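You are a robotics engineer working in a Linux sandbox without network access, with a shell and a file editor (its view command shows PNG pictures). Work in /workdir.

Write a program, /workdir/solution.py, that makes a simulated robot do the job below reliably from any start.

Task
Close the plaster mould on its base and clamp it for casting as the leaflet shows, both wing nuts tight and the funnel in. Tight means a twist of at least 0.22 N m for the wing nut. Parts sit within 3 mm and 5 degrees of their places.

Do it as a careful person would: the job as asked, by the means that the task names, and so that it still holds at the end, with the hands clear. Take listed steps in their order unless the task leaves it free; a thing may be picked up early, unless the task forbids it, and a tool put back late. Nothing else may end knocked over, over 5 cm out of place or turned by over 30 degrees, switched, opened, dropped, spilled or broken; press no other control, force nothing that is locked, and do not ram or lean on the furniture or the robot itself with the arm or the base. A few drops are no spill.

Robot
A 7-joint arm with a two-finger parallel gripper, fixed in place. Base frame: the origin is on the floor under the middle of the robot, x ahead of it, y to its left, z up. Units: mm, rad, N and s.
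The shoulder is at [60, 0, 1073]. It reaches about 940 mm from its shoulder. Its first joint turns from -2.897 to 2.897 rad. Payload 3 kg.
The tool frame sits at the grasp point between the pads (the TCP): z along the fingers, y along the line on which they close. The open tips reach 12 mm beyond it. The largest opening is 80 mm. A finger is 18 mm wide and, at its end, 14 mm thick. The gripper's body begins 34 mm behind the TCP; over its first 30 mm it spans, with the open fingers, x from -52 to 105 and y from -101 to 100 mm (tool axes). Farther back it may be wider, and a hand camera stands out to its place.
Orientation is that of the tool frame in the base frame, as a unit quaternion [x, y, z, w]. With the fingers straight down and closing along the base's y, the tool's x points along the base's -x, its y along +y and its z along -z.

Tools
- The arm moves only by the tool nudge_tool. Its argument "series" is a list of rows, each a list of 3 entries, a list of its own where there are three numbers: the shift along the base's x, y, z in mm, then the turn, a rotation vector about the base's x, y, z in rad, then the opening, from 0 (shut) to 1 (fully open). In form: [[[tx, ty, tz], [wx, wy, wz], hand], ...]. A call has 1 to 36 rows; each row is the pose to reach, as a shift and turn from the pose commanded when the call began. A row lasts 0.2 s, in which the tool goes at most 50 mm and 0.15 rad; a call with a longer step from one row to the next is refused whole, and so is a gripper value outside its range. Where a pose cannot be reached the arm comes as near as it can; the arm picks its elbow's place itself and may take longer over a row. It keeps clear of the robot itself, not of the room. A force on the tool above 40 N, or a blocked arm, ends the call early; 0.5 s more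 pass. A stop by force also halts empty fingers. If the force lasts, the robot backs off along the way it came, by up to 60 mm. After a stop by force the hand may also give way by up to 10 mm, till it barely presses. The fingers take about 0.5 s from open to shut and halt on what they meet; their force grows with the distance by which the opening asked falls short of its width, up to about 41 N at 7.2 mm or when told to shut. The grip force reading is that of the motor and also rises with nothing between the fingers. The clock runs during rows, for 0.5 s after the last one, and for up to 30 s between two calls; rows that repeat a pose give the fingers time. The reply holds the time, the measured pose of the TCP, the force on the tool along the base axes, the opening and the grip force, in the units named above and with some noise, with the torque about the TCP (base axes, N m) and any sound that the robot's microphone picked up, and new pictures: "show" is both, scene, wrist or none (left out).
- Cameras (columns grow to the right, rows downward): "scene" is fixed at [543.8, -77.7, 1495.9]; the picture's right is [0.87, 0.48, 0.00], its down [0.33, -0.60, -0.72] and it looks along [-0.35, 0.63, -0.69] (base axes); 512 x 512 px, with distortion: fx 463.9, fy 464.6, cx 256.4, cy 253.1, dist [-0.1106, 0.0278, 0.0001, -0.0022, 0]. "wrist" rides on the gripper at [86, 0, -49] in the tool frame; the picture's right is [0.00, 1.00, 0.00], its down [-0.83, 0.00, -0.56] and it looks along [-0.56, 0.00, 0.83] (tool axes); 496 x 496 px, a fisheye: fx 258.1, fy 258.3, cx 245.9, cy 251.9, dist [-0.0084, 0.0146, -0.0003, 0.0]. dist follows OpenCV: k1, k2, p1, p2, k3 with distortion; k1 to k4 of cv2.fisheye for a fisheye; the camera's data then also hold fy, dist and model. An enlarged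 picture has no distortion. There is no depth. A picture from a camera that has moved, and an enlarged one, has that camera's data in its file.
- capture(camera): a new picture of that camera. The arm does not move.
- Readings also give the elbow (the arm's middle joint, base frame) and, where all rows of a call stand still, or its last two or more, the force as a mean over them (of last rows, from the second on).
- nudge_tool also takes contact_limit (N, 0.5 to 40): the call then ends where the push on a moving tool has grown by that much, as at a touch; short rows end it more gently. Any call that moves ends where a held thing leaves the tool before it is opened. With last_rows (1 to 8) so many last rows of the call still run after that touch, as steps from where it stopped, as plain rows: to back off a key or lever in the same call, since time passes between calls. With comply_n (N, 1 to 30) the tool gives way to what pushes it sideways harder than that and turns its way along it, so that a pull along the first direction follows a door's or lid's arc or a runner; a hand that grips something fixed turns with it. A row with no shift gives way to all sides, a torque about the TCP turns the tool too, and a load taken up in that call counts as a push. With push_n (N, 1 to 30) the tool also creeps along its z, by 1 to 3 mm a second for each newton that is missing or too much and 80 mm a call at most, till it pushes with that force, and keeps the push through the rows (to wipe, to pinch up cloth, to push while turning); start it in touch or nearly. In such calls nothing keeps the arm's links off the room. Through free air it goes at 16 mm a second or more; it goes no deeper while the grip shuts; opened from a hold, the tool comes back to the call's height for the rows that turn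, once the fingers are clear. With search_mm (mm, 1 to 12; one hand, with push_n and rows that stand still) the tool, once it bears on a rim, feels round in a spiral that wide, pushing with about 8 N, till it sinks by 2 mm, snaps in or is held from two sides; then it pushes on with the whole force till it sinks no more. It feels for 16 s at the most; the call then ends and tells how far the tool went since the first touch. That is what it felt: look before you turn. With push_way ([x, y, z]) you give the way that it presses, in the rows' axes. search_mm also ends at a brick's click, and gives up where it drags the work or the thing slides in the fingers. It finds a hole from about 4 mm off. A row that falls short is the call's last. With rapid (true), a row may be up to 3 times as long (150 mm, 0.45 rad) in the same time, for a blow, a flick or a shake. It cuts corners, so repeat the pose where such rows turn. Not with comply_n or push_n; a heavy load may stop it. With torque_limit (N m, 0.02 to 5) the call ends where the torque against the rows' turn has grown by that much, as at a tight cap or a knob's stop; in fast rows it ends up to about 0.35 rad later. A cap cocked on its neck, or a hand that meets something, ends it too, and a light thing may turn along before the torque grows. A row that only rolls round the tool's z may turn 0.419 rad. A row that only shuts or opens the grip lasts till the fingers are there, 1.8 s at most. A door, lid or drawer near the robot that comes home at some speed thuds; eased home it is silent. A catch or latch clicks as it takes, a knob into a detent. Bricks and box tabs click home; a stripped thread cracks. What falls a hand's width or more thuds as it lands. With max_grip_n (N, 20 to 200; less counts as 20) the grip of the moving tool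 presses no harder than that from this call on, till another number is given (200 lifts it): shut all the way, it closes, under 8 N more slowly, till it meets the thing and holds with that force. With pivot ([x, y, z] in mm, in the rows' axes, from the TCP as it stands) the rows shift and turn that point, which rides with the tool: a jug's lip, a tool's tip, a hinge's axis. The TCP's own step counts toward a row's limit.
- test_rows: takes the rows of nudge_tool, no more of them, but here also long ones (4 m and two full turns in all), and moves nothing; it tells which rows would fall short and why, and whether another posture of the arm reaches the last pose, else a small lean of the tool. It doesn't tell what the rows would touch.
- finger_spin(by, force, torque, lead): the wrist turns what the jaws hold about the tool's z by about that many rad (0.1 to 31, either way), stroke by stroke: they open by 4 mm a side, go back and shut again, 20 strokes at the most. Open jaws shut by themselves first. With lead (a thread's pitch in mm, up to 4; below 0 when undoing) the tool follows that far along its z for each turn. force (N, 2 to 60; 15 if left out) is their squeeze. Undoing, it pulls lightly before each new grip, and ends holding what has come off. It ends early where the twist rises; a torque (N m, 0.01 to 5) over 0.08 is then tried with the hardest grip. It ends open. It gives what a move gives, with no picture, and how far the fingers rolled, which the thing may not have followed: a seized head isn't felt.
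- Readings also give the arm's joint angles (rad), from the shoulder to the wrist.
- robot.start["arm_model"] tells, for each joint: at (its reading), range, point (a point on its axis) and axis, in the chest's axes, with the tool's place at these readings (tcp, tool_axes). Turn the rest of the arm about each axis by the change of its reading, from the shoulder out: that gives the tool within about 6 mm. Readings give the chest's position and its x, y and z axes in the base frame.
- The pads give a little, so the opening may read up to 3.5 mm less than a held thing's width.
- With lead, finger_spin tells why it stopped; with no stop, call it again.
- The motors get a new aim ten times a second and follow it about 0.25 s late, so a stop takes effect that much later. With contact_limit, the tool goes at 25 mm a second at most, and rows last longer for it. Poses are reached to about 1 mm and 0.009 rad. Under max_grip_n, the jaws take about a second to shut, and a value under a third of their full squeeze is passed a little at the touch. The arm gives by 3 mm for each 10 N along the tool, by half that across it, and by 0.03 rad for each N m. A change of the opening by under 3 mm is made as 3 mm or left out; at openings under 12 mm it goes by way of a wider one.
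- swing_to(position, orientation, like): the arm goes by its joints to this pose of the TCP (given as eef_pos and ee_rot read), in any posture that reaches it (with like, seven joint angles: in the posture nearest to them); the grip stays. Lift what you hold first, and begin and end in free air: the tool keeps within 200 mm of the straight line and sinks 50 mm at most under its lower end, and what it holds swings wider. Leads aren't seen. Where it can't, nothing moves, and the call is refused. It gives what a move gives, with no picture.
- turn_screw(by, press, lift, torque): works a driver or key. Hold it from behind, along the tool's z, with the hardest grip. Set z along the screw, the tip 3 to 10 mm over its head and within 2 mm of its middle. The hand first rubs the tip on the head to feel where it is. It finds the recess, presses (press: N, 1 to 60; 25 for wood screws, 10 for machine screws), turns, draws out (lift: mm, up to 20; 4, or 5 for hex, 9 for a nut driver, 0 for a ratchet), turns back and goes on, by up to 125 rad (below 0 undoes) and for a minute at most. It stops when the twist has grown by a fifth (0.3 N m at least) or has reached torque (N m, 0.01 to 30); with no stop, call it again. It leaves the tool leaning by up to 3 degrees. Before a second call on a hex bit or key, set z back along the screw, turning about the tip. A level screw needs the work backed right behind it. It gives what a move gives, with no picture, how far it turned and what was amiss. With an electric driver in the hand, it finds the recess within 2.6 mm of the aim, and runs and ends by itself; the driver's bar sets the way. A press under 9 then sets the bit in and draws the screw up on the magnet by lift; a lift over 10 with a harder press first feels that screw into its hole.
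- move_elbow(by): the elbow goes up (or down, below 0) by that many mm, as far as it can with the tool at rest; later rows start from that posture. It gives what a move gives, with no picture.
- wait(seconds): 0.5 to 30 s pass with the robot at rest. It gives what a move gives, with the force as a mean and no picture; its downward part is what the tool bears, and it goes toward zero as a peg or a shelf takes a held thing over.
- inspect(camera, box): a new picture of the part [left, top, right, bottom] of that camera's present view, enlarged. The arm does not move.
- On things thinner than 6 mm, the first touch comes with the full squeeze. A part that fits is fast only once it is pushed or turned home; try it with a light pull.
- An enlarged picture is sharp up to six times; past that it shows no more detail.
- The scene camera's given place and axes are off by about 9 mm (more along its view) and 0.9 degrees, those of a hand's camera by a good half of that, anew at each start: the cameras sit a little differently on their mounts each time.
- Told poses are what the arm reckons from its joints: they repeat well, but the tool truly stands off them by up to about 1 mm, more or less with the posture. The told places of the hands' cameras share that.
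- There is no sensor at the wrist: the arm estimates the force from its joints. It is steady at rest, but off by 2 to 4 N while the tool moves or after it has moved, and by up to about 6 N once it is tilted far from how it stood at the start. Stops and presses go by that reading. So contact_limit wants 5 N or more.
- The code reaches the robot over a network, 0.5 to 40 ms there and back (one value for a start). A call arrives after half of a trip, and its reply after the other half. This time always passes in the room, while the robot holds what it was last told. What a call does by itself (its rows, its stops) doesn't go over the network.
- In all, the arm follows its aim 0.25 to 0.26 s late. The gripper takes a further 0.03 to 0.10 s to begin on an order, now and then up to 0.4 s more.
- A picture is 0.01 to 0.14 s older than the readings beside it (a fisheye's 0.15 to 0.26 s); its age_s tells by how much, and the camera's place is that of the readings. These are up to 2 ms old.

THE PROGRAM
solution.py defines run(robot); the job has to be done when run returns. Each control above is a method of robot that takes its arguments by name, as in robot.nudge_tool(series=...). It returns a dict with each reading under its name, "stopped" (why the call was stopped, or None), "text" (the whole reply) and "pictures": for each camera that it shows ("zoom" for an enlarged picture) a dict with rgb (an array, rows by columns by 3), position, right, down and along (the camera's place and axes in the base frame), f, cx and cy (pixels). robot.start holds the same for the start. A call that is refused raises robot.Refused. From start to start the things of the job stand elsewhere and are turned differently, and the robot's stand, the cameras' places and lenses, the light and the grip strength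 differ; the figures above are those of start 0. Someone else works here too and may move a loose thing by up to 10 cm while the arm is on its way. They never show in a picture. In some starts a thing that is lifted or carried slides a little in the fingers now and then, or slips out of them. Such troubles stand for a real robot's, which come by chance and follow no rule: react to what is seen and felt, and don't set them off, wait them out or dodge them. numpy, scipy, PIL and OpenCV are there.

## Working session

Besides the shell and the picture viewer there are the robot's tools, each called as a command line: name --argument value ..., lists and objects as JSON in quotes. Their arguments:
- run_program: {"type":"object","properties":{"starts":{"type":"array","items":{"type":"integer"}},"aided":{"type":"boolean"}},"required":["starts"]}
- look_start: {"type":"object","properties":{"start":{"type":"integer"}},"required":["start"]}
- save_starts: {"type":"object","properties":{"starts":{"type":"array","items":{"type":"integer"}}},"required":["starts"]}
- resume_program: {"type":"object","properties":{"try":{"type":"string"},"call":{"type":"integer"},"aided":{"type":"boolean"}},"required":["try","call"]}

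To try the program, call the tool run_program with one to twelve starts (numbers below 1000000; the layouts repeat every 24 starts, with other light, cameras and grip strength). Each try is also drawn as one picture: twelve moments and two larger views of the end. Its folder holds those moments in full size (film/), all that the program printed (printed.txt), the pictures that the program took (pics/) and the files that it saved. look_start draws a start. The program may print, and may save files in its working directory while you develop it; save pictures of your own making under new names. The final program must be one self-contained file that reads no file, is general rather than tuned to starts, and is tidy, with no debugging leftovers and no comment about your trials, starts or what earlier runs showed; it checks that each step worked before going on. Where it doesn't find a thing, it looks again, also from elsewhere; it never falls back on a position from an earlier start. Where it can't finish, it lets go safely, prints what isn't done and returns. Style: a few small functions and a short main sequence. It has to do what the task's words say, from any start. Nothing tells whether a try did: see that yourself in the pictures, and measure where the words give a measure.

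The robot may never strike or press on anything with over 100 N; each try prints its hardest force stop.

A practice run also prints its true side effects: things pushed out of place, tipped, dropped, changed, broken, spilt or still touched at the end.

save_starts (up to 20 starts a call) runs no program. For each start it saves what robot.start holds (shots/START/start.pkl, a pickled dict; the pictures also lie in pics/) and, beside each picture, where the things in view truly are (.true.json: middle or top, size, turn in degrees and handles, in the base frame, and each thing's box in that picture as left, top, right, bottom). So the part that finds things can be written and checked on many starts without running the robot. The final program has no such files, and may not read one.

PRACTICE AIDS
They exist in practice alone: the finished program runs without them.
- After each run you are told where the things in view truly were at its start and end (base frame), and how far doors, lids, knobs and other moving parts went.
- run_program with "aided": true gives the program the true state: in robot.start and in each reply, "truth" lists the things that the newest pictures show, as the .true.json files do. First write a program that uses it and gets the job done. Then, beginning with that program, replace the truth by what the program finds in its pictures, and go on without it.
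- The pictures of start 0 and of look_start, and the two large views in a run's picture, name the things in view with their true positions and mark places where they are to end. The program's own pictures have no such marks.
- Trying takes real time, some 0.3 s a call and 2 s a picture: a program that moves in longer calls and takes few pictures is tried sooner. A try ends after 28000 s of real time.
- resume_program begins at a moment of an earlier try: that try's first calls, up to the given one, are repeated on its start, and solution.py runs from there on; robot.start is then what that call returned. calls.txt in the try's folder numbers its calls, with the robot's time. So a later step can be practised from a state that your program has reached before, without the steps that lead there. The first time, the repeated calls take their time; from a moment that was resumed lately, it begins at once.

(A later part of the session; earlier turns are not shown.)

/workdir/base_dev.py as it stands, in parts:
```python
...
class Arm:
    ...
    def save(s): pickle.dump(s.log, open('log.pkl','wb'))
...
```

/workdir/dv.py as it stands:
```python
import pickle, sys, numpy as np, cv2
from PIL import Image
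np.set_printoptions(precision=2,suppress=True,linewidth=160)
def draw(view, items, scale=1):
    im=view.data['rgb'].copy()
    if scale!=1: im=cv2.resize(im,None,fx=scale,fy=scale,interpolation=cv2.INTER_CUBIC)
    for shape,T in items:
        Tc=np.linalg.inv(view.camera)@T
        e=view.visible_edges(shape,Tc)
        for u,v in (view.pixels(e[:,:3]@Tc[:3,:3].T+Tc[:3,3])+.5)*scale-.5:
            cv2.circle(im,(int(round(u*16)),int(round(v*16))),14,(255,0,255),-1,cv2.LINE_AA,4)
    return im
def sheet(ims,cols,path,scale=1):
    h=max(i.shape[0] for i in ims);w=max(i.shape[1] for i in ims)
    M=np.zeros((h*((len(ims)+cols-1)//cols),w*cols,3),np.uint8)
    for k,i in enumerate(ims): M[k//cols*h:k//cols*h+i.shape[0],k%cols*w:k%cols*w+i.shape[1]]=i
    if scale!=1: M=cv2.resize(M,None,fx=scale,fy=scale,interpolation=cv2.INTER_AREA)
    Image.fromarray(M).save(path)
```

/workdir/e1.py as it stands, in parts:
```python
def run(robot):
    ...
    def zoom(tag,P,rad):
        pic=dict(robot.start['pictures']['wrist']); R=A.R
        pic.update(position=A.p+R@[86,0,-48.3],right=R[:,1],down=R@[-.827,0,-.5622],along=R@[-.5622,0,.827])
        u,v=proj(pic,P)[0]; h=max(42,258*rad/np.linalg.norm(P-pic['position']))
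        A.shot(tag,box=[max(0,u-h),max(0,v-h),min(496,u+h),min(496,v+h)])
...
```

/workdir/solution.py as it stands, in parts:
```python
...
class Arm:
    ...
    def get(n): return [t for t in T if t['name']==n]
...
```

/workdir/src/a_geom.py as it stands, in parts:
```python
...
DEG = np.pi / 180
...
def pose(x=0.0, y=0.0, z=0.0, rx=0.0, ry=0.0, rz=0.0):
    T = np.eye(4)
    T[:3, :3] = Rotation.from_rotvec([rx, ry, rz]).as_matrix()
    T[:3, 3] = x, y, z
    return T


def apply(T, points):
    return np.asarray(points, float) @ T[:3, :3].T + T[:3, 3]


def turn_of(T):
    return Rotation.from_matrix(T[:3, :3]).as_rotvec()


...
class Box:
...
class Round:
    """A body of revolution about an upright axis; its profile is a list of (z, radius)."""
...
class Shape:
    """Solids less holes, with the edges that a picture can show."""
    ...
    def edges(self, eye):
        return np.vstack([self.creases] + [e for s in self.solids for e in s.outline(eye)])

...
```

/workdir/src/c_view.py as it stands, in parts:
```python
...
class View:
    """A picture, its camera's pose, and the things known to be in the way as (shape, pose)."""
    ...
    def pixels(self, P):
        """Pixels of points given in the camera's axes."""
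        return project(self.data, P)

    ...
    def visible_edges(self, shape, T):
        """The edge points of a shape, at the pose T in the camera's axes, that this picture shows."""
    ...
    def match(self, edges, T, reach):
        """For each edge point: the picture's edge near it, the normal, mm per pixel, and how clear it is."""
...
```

View /workdir/v/a.png

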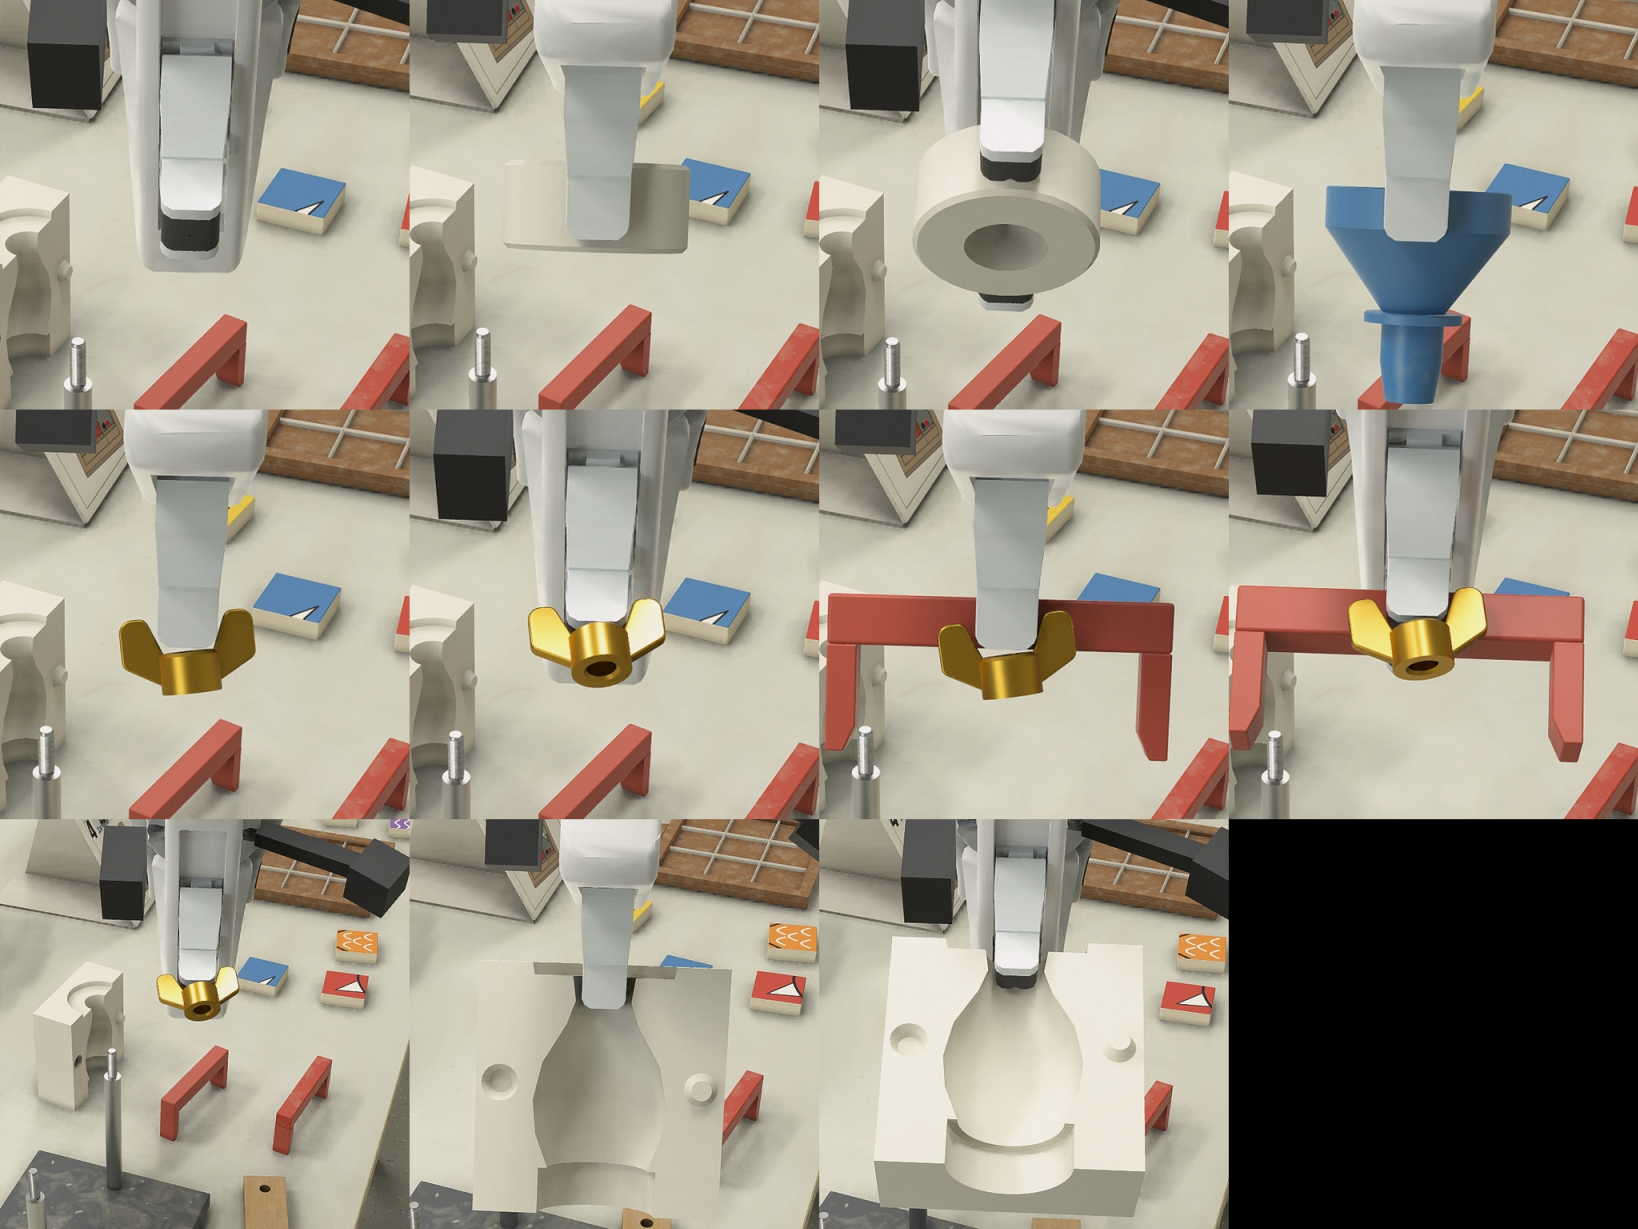

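View /workdir/v/b.png

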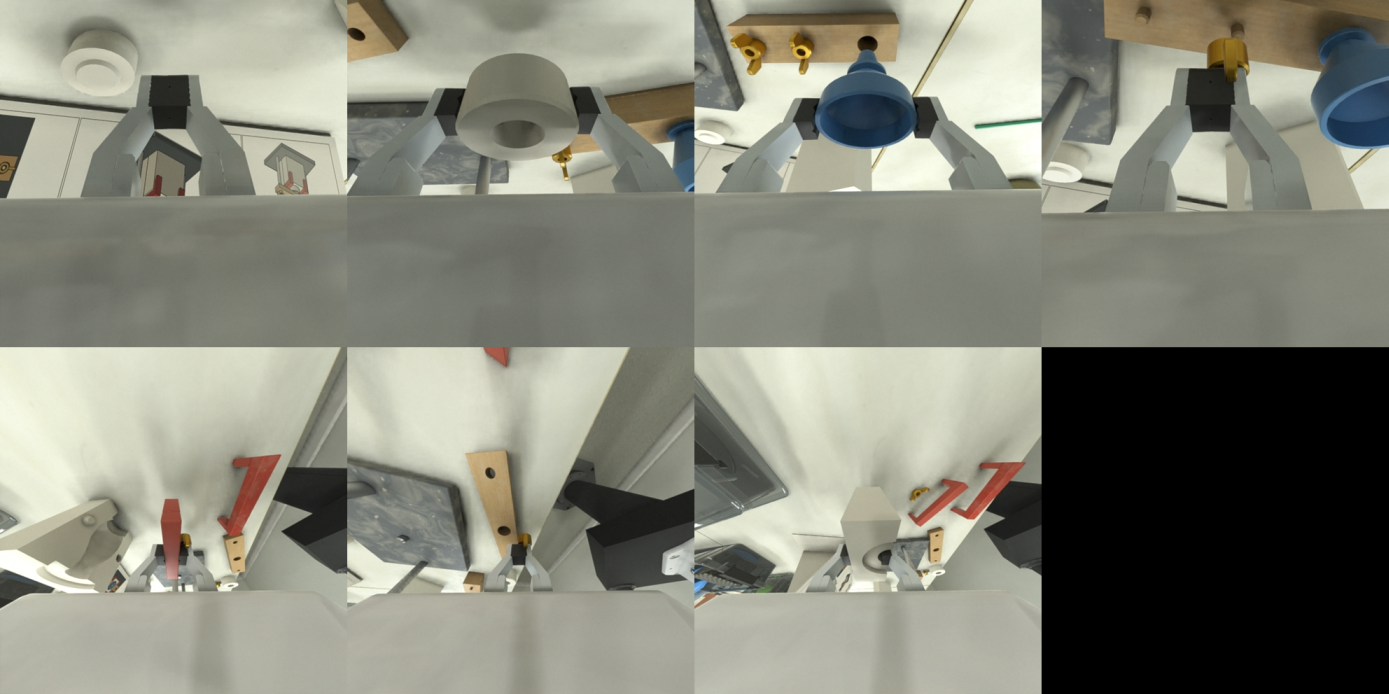

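```bash
cd /workdir; cat > t1.py <<'EOF'
from dv import *
L=pickle.load(open('runs/006_start1/log.pkl','rb'))
for k,e in enumerate(L):
    tr=e['truth'] or []
    print(k,e['tag'],e['last']['time'],e['last']['eef_pos'],[(t['name'][-6:],t['centre'],t['yaw']) for t in tr if t['name'] in('plaster foot plug','casting base')]) if k<10 or 29<k<40 else 0
sheet([e['pic']['rgb'] for e in L[3:8]],5,'v/a.png',.5)
EOF
python3 t1.py
```

```text
0 base 5.9 [349.0, 508.7, 989.2] [('t plug', [427.0, 661.0, 761.0], -130.0), ('g base', [396.0, 495.0, 835.0], -45.0)]
1 base 8.4 [334.8, 433.2, 957.7] [('t plug', [427.0, 661.0, 761.0], -130.0), ('g base', [396.0, 495.0, 835.0], -45.0)]
2 base 10.9 [408.4, 447.4, 989.5] [('t plug', [427.0, 661.0, 761.0], -130.0), ('g base', [396.0, 495.0, 835.0], -45.0)]
3 base 13.4 [467.1, 476.5, 979.7] [('t plug', [427.0, 661.0, 761.0], -130.0), ('g base', [396.0, 495.0, 835.0], -45.0)]
4 base 16.0 [454.1, 553.4, 1039.8] [('t plug', [427.0, 661.0, 761.0], -130.0), ('g base', [396.0, 495.0, 835.0], -45.0)]
5 plaster foot plug 25.9 [432.2, 658.4, 830.1] [('t plug', [482.0, 629.0, 761.0], -121.0), ('g base', [396.0, 495.0, 835.0], -45.0)]
6 plaster foot plug 30.2 [425.3, 666.6, 831.5] [('t plug', [482.0, 629.0, 761.0], -121.0), ('g base', [396.0, 495.0, 835.0], -45.0)]
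7 plaster foot plug 32.7 [418.1, 652.4, 830.3] [('t plug', [482.0, 629.0, 761.0], -121.0), ('g base', [395.0, 495.0, 835.0], -45.0)]
8 plaster foot plug_h 38.4 [426.2, 660.5, 808.7] [('t plug', [479.0, 645.0, 761.0], -121.0), ('g base', [395.0, 495.0, 835.0], -45.0)]
9 plaster foot plug_s 45.3 [200.5, 520.7, 1170.0] [('t plug', [479.0, 645.0, 761.0], -121.0)]
30 mould yoke_h 180.0 [552.1, 318.2, 839.8] [('t plug', [493.0, 642.0, 761.0], -102.0), ('g base', [415.0, 503.0, 835.0], -47.0)]
31 mould yoke_s 185.9 [201.0, 519.6, 1169.1] [('t plug', [493.0, 642.0, 761.0], -102.0)]
32 mould yoke_s 187.9 [200.0, 520.4, 1170.7] [('t plug', [493.0, 642.0, 761.0], -102.0)]
33 clamp bar 203.3 [326.3, 332.4, 847.7] [('t plug', [493.0, 642.0, 761.0], -102.0), ('g base', [415.0, 503.0, 835.0], -47.0)]
34 clamp bar 207.7 [333.9, 344.6, 848.4] [('t plug', [493.0, 642.0, 761.0], -102.0), ('g base', [415.0, 503.0, 835.0], -47.0)]
35 clamp bar 210.2 [353.3, 323.4, 842.5] [('t plug', [493.0, 642.0, 761.0], -102.0), ('g base', [415.0, 503.0, 835.0], -47.0)]
36 clamp bar_h 216.0 [326.6, 339.9, 809.1] [('t plug', [493.0, 642.0, 761.0], -102.0), ('g base', [415.0, 503.0, 835.0], -47.0)]
37 clamp bar_s 223.5 [200.3, 520.3, 1170.8] [('t plug', [493.0, 642.0, 761.0], -102.0)]
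38 plaster mould half 242.9 [594.1, 356.5, 917.8] [('t plug', [493.0, 642.0, 761.0], -102.0), ('g base', [415.0, 503.0, 835.0], -47.0)]
39 plaster mould half 245.1 [642.0, 361.9, 932.6] [('t plug', [493.0, 642.0, 761.0], -102.0), ('g base', [415.0, 503.0, 835.0], -47.0)]
```

View /workdir/v/a.png

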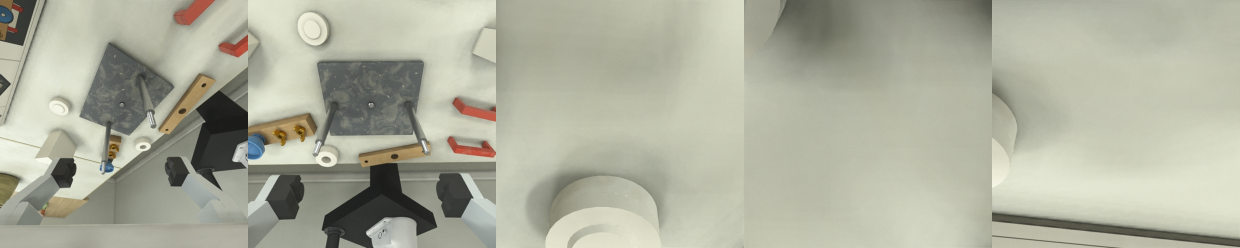

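```bash
cd /workdir; cat > dims.py <<'EOF'
exec(open('src/a_geom.py').read()+open('src/c_view.py').read())
from dv import *
from scipy.spatial import cKDTree
def told(pic):
    T=np.eye(4); T[:3,:3]=Rotation.from_matrix(np.c_[pic['right'],pic['down'],pic['along']]).as_matrix(); T[:3,3]=pic['position']; return T
def fitdims(make, dims, links, spread, reaches=(4,3,2,1.5,1,.7,.5,.5), verbose=True):
    """dims: {name:(value,sd)}"""
    names=list(dims); d0=np.array([dims[n][0] for n in names],float); sd=np.array([dims[n][1] for n in names],float)
    spread=np.array(spread,float); x=np.zeros(len(spread)); d=d0.copy()
    for reach in reaches:
        sh=make(**dict(zip(names,d))); per=[]
        for i in range(len(d)):
            e=d.copy(); e[i]+=.02; per.append(make(**dict(zip(names,e))))
        Js,rs,ws=[],[],[]; sup=[]
        for view,where in links:
            T=where(x); E=view.visible_edges(sh,T)
            if len(E)<5: continue
            at,n,sc,cl=view.match(E,T,reach)
            f=lambda T,P:((view.pixels(apply(T,P))-at)*n).sum(1)*sc
            r=f(T,E[:,:3]); cols=[(f(where(x+1e-3*s),E[:,:3])-r)/1e-3 for s in np.diag(spread)]
            for p,s in zip(per,sd):
                Q=p.edges(inv(T)[:3,3]); i=cKDTree(Q).query(E)[1]; D=Q[i,:3]-E[:,:3]; D-=E[:,3:]*(D*E[:,3:]).sum(1,keepdims=True)
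                D[norm(D,axis=1)>.06]=0
                cols.append((f(T,E[:,:3]+D)-r)/.02*s)
            Js.append(np.array(cols).T); rs.append(r); ws.append(np.c_[cl,sc])
        J=np.vstack(Js); r=np.concatenate(rs); cl,sc=np.vstack(ws).T
        cur=np.r_[x/spread,(d-d0)/sd]; step=np.zeros(len(cur))
        for width in (1,.6,.4,.3,.25):
            m=r+J@step; w=cl/(1+(m/(width*reach+.3*sc))**2)**2/(.3*reach+.3+sc)**2
            H=J.T*w@J+np.eye(len(cur)); step-=np.linalg.solve(H,J.T*w@m+cur+step)
        x=x+step[:len(x)]*spread; d=d+step[len(x):]*sd
    C=np.sqrt(np.diag(inv(H)))
    m=r+J@step
    if verbose: print('  ',' '.join(f'{n}={v:.2f}±{c*s:.2f}' for n,v,c,s in zip(names,d,C[len(x):],sd)),'| med miss %.3f sup %.2f'%(np.median(abs(m[cl>.5])),np.mean(cl*np.exp(-(m/(.4+.7*sc))**2))))
    return x,make(**dict(zip(names,d)))
LOG={r:pickle.load(open(f'runs/{r}_start1/log.pkl','rb')) for r in('003','005','006')}
EOF
cat > t2.py <<'EOF'
exec(open('dims.py').read())
def make(hx,hy,h,sx,sr,sh,st,tr,pr,ph):
    return Shape([Box((-hx,hx),(-hy,hy),(-h,0)),Round((-1,pr),(ph-1.5,pr),(ph,pr-1.5))]+[Round((-1,sr),(sh,sr),(sh+.001,tr),(st-1,tr),(st,tr-1),x=x) for x in(-sx,sx)])
E=[e for e in LOG['003'] if e['tag']=='base_z']+[e for e in LOG['006'] if e['tag']=='base']
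V=[View(e['pic'],told(e['pic'])) for e in E]
B=pose(396,495,765,rz=-45*DEG); C0=pose(1.5,2.2,-.8,-.29*DEG,.35*DEG,.41*DEG)
def cam(x,k): return pose(*x[10+3*k:13+3*k])@V[k].camera@C0@pose(*x[:6])
links=[(v,lambda x,k=k: inv(cam(x,k))@B@pose(x[6],x[7],x[8],0,0,x[9])) for k,v in enumerate(V)]
x,sh=fitdims(make,dict(hx=(100,.3),hy=(85,.3),h=(15,1),sx=(77.5,2),sr=(7,1),sh=(126,3),st=(155,2),tr=(4,.5),pr=(6,1),ph=(9,2)),links,[5,5,5,.01,.01,.01,3,3,3,.01]+[.3]*3*len(V),(6,4,3,2,1.5,1,.7,.5,.5))
C=C0@pose(*x[:6]); print(C[:3,3],turn_of(C)/DEG,x[6:9],x[9]/DEG); print(x[10:].reshape(-1,3).T)
np.save('C1.npy',C)
cams=[cam(x,k) for k in range(len(V))]
for v,c in zip(V,cams): v.camera=c
sheet([draw(V[k],[(sh,B@pose(x[6],x[7],x[8],0,0,x[9]))],1.5) for k in (0,4)],2,'v/a.png')
EOF
python3 t2.py
```

```text
   hx=100.07±0.22 hy=84.90±0.19 h=15.31±0.53 sx=78.49±0.19 sr=6.88±0.05 sh=127.19±0.36 st=153.70±0.40 tr=3.91±0.05 pr=6.00±0.16 ph=8.78±0.32 | med miss 0.184 sup 0.80
[ 1.94  4.09 -2.38] [-0.14  0.27  0.52] [ 0.88 -0.3   1.49] 0.04132046025206024
[[ 0.09 -0.19  0.03  0.2  -0.13 -0.07 -0.14  0.21]
 [-0.09 -0.02  0.06 -0.05 -0.03  0.14 -0.17  0.16]
 [ 0.11 -0.16 -0.06  0.    0.04  0.09  0.07 -0.1 ]]
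```

View /workdir/v/a.png

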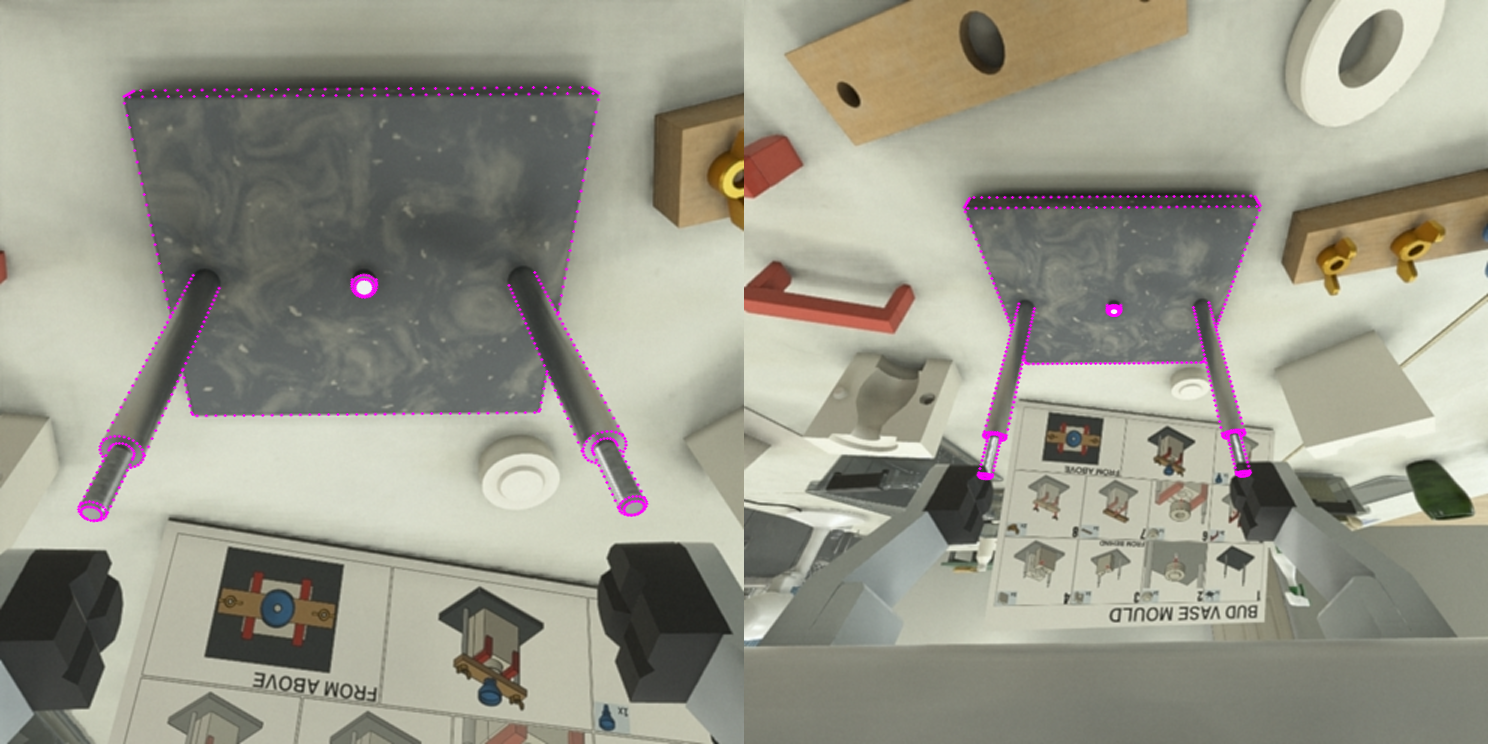

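```bash
cd /workdir; cat > t3.py <<'EOF'
exec(open('dims.py').read())
C=np.load('C1.npy')
out=[]
def run(name,make,dims,P,E,yawsd=.02,show=(0,)):
    V=[View(e['pic'],told(e['pic'])@C) for e in E]
    def cam(x,k): return pose(*x[4+3*k:7+3*k])@V[k].camera
    W=lambda x: P@pose(x[0],x[1],x[2],0,0,x[3])
    links=[(v,lambda x,k=k: inv(cam(x,k))@W(x)) for k,v in enumerate(V)]
    print(name,len(V))
    x,sh=fitdims(make,dims,links,[2,2,2,yawsd]+[.3]*3*len(V))
    print('  ',x[:3],x[3]/DEG,abs(x[4:]).max())
    cams=[cam(x,k) for k in range(len(V))]
    for v,c in zip(V,cams): v.camera=c
    for k in show: out.append(draw(V[k],[(sh,W(x))]))
def pick(tag,extra=(0,)): 
    return [e for e in LOG['006'] if e['tag']==tag]+[[e for e in LOG['005'] if e['tag']==tag+'_z'][i] for i in extra]
run('collar',lambda R,h,c,r: Shape([Round((0,R-c),(c,R),(h-c,R),(h,R-c))],[Round((-1,r),(h,r),(h+1,r))]),dict(R=(28,.1),h=(26,.3),c=(1.5,.5),r=(12.5,1)),pose(201,468,750),pick('plaster collar'))
run('funnel',lambda R,h,r,z1,z2,r2,fr,fz: Shape([Round((0,fr),(fz,fr)),Round((fz,r2),(z1,R),(h,R))],[Round((fz+1,r2-3),(z2,r),(h,r),(h+1,r))]),dict(R=(28,.1),h=(40,.3),r=(25.5,1),z1=(28,1),z2=(28,2),r2=(10,1),fr=(14,1),fz=(3,1)),pose(152,624,780),pick('slip funnel',(0,1)),show=(2,))
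def yoke(L,w,h,t,g): return Shape([Box((-w,w),(-L,L),(0,h))],[Box((-w-1,w+1),(-g,g),(-1,h-t))])
run('yoke',yoke,dict(L=(51.5,.3),w=(8,.3),h=(47,.3),t=(14,1),g=(42.5,1)),pose(552,318,750,rz=-149*DEG),pick('mould yoke',()),show=(1,))
def bar(L,w,h,sx,r,R): return Shape([Box((-L,L),(-w,w),(0,h))],[Round((-1,q),(h,q),(h+1,q),x=x) for x,q in((-sx,r),(0,R),(sx,r))])
run('bar',bar,dict(L=(95,.2),w=(19,.2),h=(16,.3),sx=(78,1),r=(5,1),R=(10,1)),pose(327,340,750,rz=148*DEG),pick('clamp bar'),show=(1,))
run('plug',lambda R,h,r,r2,H: Shape([Round((0,R),(h,R),(h+.001,r),(H,r2))]),dict(R=(24,.1),h=(18,1),r=(15,1),r2=(13,1),H=(21,.3)),pose(427,661,750),[e for e in LOG['005'] if e['tag']=='plaster foot plug_z'])
def half(L,t,h,R,R2,d,r,b,bh): return Shape([Box((-L,L),(0,t),(0,h))],[Round((h-d,R2),(h,R),(h+1,R)),Round((h-d-12,r-1.5),(h-d,r),(h-d+.5,r)),Round((-1,b),(0,b),(bh,b))])
run('half',half,dict(L=(52,.2),t=(42,.5),h=(105,.3),R=(30,1),R2=(28.5,1),d=(5,1),r=(13,1),b=(24.5,1),bh=(18,2)),pose(647,397,750,rz=-53*DEG)@pose(0,-18.5),pick('plaster mould half',())+[e for e in LOG['003'] if e['tag']=='half_z'][3:],show=(0,4))
run('nut',lambda R,h,c,r: Shape([Round((0,R),(h-c,R),(h,R-c))],[Round((-1,r),(h,r),(h+1,r))]),dict(R=(9,.2),h=(12,1),c=(1,.5),r=(4.2,.5)),pose(246,567,780),pick('wing nut',()),show=(1,))
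sheet(out,4,'v/a.png')
EOF
python3 t3.py
```

```text
collar 4
   R=28.12±0.06 h=26.07±0.19 c=1.50±0.05 r=12.46±0.06 | med miss 0.018 sup 0.94
   [-0.05 -0.67 -0.1 ] -7.798799886522916e-05 0.2024655172144557
funnel 5
   R=27.99±0.06 h=40.07±0.25 r=25.32±0.06 z1=27.51±0.31 z2=28.05±0.27 r2=9.25±0.09 fr=14.28±0.16 fz=2.30±0.28 | med miss 0.055 sup 0.92
   [ 0.39 -0.44 -0.43] 7.25485898996809e-06 0.25302771810336366
yoke 3
   L=51.78±0.15 w=7.89±0.07 h=46.99±0.29 t=14.01±0.91 g=42.67±0.61 | med miss 0.065 sup 0.91
   [ 0.09  0.61 -0.82] -0.0511825156874174 0.15015741161070226
bar 4
   L=95.32±0.14 w=18.96±0.07 h=16.00±0.24 sx=78.51±0.17 r=4.79±0.09 R=10.06±0.10 | med miss 0.063 sup 0.94
   [-0.98  0.27 -0.45] 0.16505848642094617 0.3355935683722545
plug 1
   R=24.01±0.09 h=18.06±0.39 r=14.89±0.15 r2=12.97±0.28 H=21.00±0.27 | med miss 0.016 sup 0.94
   [-0.4  -0.74  0.5 ] -4.754772867554265e-06 0.016565709031263497
half 6
   L=52.28±0.07 t=42.32±0.10 h=105.10±0.20 R=29.91±0.08 R2=28.89±0.13 d=5.04±0.13 r=12.98±0.09 b=24.75±0.21 bh=18.03±1.85 | med miss 0.042 sup 0.90
   [ 0.42 -0.39 -0.18] -0.48727854554485694 0.2520661549167618
nut 3
   R=9.05±0.06 h=12.02±0.27 c=1.01±0.09 r=4.26±0.08 | med miss 0.021 sup 0.91
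   [ 0.18 -1.39 -0.7 ] -2.361652314902899e-06 0.10755644853225102
```

View /workdir/v/a.png

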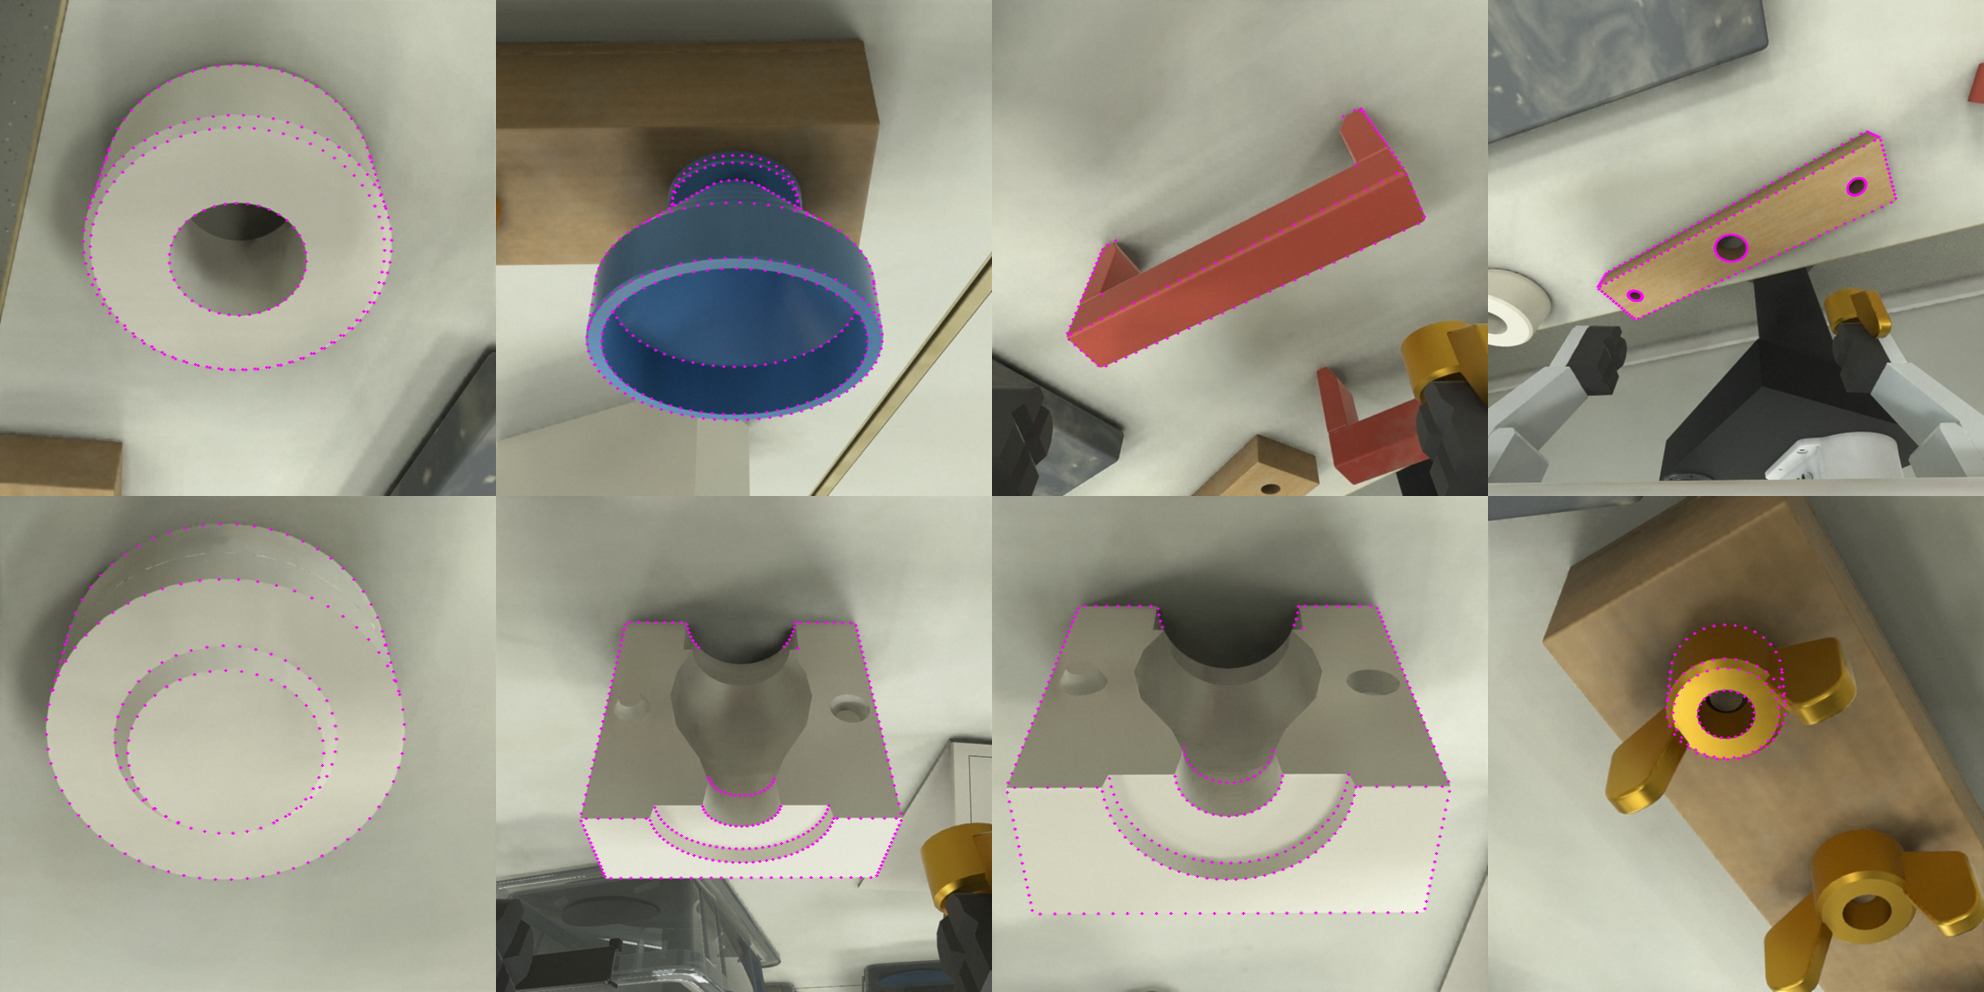

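```bash
cd /workdir; cat > src/d_arm.py <<'EOF'


# ---------------------------------------------------------------- the arm

DOWN = pose(rx=np.pi)


def tool_at(point, towards, pitch=0.0):
    """Fingers down at a point, the camera's side turned to a heading; a pitch below 0 lowers the camera."""
    return pose(*point, rz=towards) @ DOWN @ pose(ry=pitch)


class Arm:
    def __init__(self, robot):
        self.robot = robot
        self.take(robot.start)
        self.aim, self.opening = self.pose, min(robot.start["gripper_width"], 80)
        self.shoulder = np.add(robot.start["chest position"], robot.start["arm_model"]["point"][1])

    def take(self, reply):
        self.reply, self.width = reply, reply["gripper_width"]
        self.pose = pose(*reply["eef_pos"], *Rotation.from_quat(reply["ee_rot"]).as_rotvec())

    def posture(self, T):
        """For a pose of the tool: the reach to spare, and the wrist's twist from 'camera towards the elbow'."""
        flange = T[:3, 3] - 207 * T[:3, 2]
        x, y, z = (self.shoulder - flange) @ T[:3, :3]
        span = np.hypot(np.hypot(x, y) - 88, z)
        rise = np.sqrt(max(360 ** 2 - span ** 2 / 4, 0))
        x, y, _ = ((self.shoulder - flange) / 2 + [0, 0, rise]) @ T[:3, :3]
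        return 712 - span, (np.arctan2(y, x) + 135 * DEG) % (2 * np.pi) - 135 * DEG

    def reaches(self, T):
        spare, twist = self.posture(T)
        return spare > 0 and -106 * DEG < twist < 196 * DEG

    def path(self, start, end, step, turn_step=0.13):
        """Poses along a straight line, turning the way that the wrist allows."""
        def bearing(T):
            return np.arctan2(*(T[:2, 3] - self.shoulder[:2])[::-1]) + self.posture(T)[1]
        swing = bearing(end) - bearing(start)
        rest = turn_of(pose(rz=-swing) @ end @ inv(start))
        swing += rest[2]
        rest = turn_of(pose(rz=-swing) @ end @ inv(start))
        shift = end[:3, 3] - start[:3, 3]
        n = int(max(norm(shift) / step, (abs(swing) + norm(rest)) / turn_step)) + 1
        return [pose(*start[:3, 3] + s * shift, rz=s * swing) @ pose(0, 0, 0, *s * rest) @ pose(0, 0, 0, *turn_of(start))
                for s in np.arange(1, n + 1) / n]

    def follow(self, poses, **limits):
        """Moves through the poses; tells whether it got to the last one."""
        for i in range(0, len(poses), 36):
            rows = [[(T[:3, 3] - self.aim[:3, 3]).tolist(), turn_of(T @ inv(self.aim)).tolist(), float(self.opening) / 80]
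                    for T in poses[i:i + 36]]
            self.take(self.robot.nudge_tool(series=rows, **limits))
            self.aim = self.pose if self.reply["stopped"] else poses[i:i + 36][-1]
            if self.reply["stopped"]:
                return False
        return True

    def move(self, target, step=40, **limits):
        return self.follow(self.path(self.aim, target, step) + [target], **limits)

    def jaws(self, opening, **limits):
        self.opening = opening
        self.follow([self.aim] * 2, **limits)
EOF
cat > devlog.py <<'EOF'


class Logged:
    def __init__(s, robot):
        s._r = robot; s.start = robot.start; s.Refused = robot.Refused; s.log = [('start', {}, robot.start)]
    def __getattr__(s, name):
        f = getattr(s._r, name)
        def g(**k):
            r = f(**k); s.log.append((name, k, r)); return r
        return g
    def save(s):
        import pickle
        out = []
        for n, k, r in s.log:
            r = dict(r)
            r['pictures'] = {c: {**p, 'rgb': None} for c, p in (r.get('pictures') or {}).items()}
            out.append((n, k, r))
        pickle.dump(out, open('log.pkl', 'wb'))
EOF
cat > e1.py <<'EOF'
def run(robot):
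    robot=Logged(robot); A=Arm(robot)
    T=[t for t in robot.start['truth'] if t['name']=='casting base']
    if not T:
        A.move(tool_at([350,400,1080],225*DEG)); T=[t for t in robot.capture(camera='wrist')['truth'] if t['name']=='casting base']
    B=pose(*T[0]['centre'][:2],765,rz=T[0]['yaw']*DEG)
    def cap():
        r=robot.capture(camera='wrist'); q=A.reply['joint angles']; s,t=A.posture(A.pose)
        print('q7 %.2f est %.2f spare %.0f q4 %.2f'%(q[6],-t,s,q[3]),'err',(A.pose[:3,3]-A.aim[:3,3]).round(1),(turn_of(A.pose@inv(A.aim))*1000).round(),A.reply['stopped'])
    A.move(pose(z=max(0,1050-A.pose[2,3]))@A.pose)
    A.move(B@tool_at([0,-30,300],-90*DEG)); cap()
    for x in(-250,250):
        A.move(B@tool_at([x,-60,280],-90*DEG)); cap()
    for h,p in((-150,10),(-90,-20),(0,15),(80,0)):
        A.move(B@tool_at([0,0,60],h*DEG,p*DEG)@pose(50,0,-165)); cap()
        robot.inspect(camera='wrist',box=[126,100,366,340])
    A.move(B@tool_at([0,-30,250],-90*DEG)); A.jaws(40)
    robot.inspect(camera='wrist',box=[156,265,336,445]); 
    A.jaws(20); robot.inspect(camera='wrist',box=[186,295,306,415])
    robot.save()
EOF
cat src/a_geom.py src/c_view.py src/d_arm.py devlog.py e1.py > solution.py
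```

```text
(no output)
```

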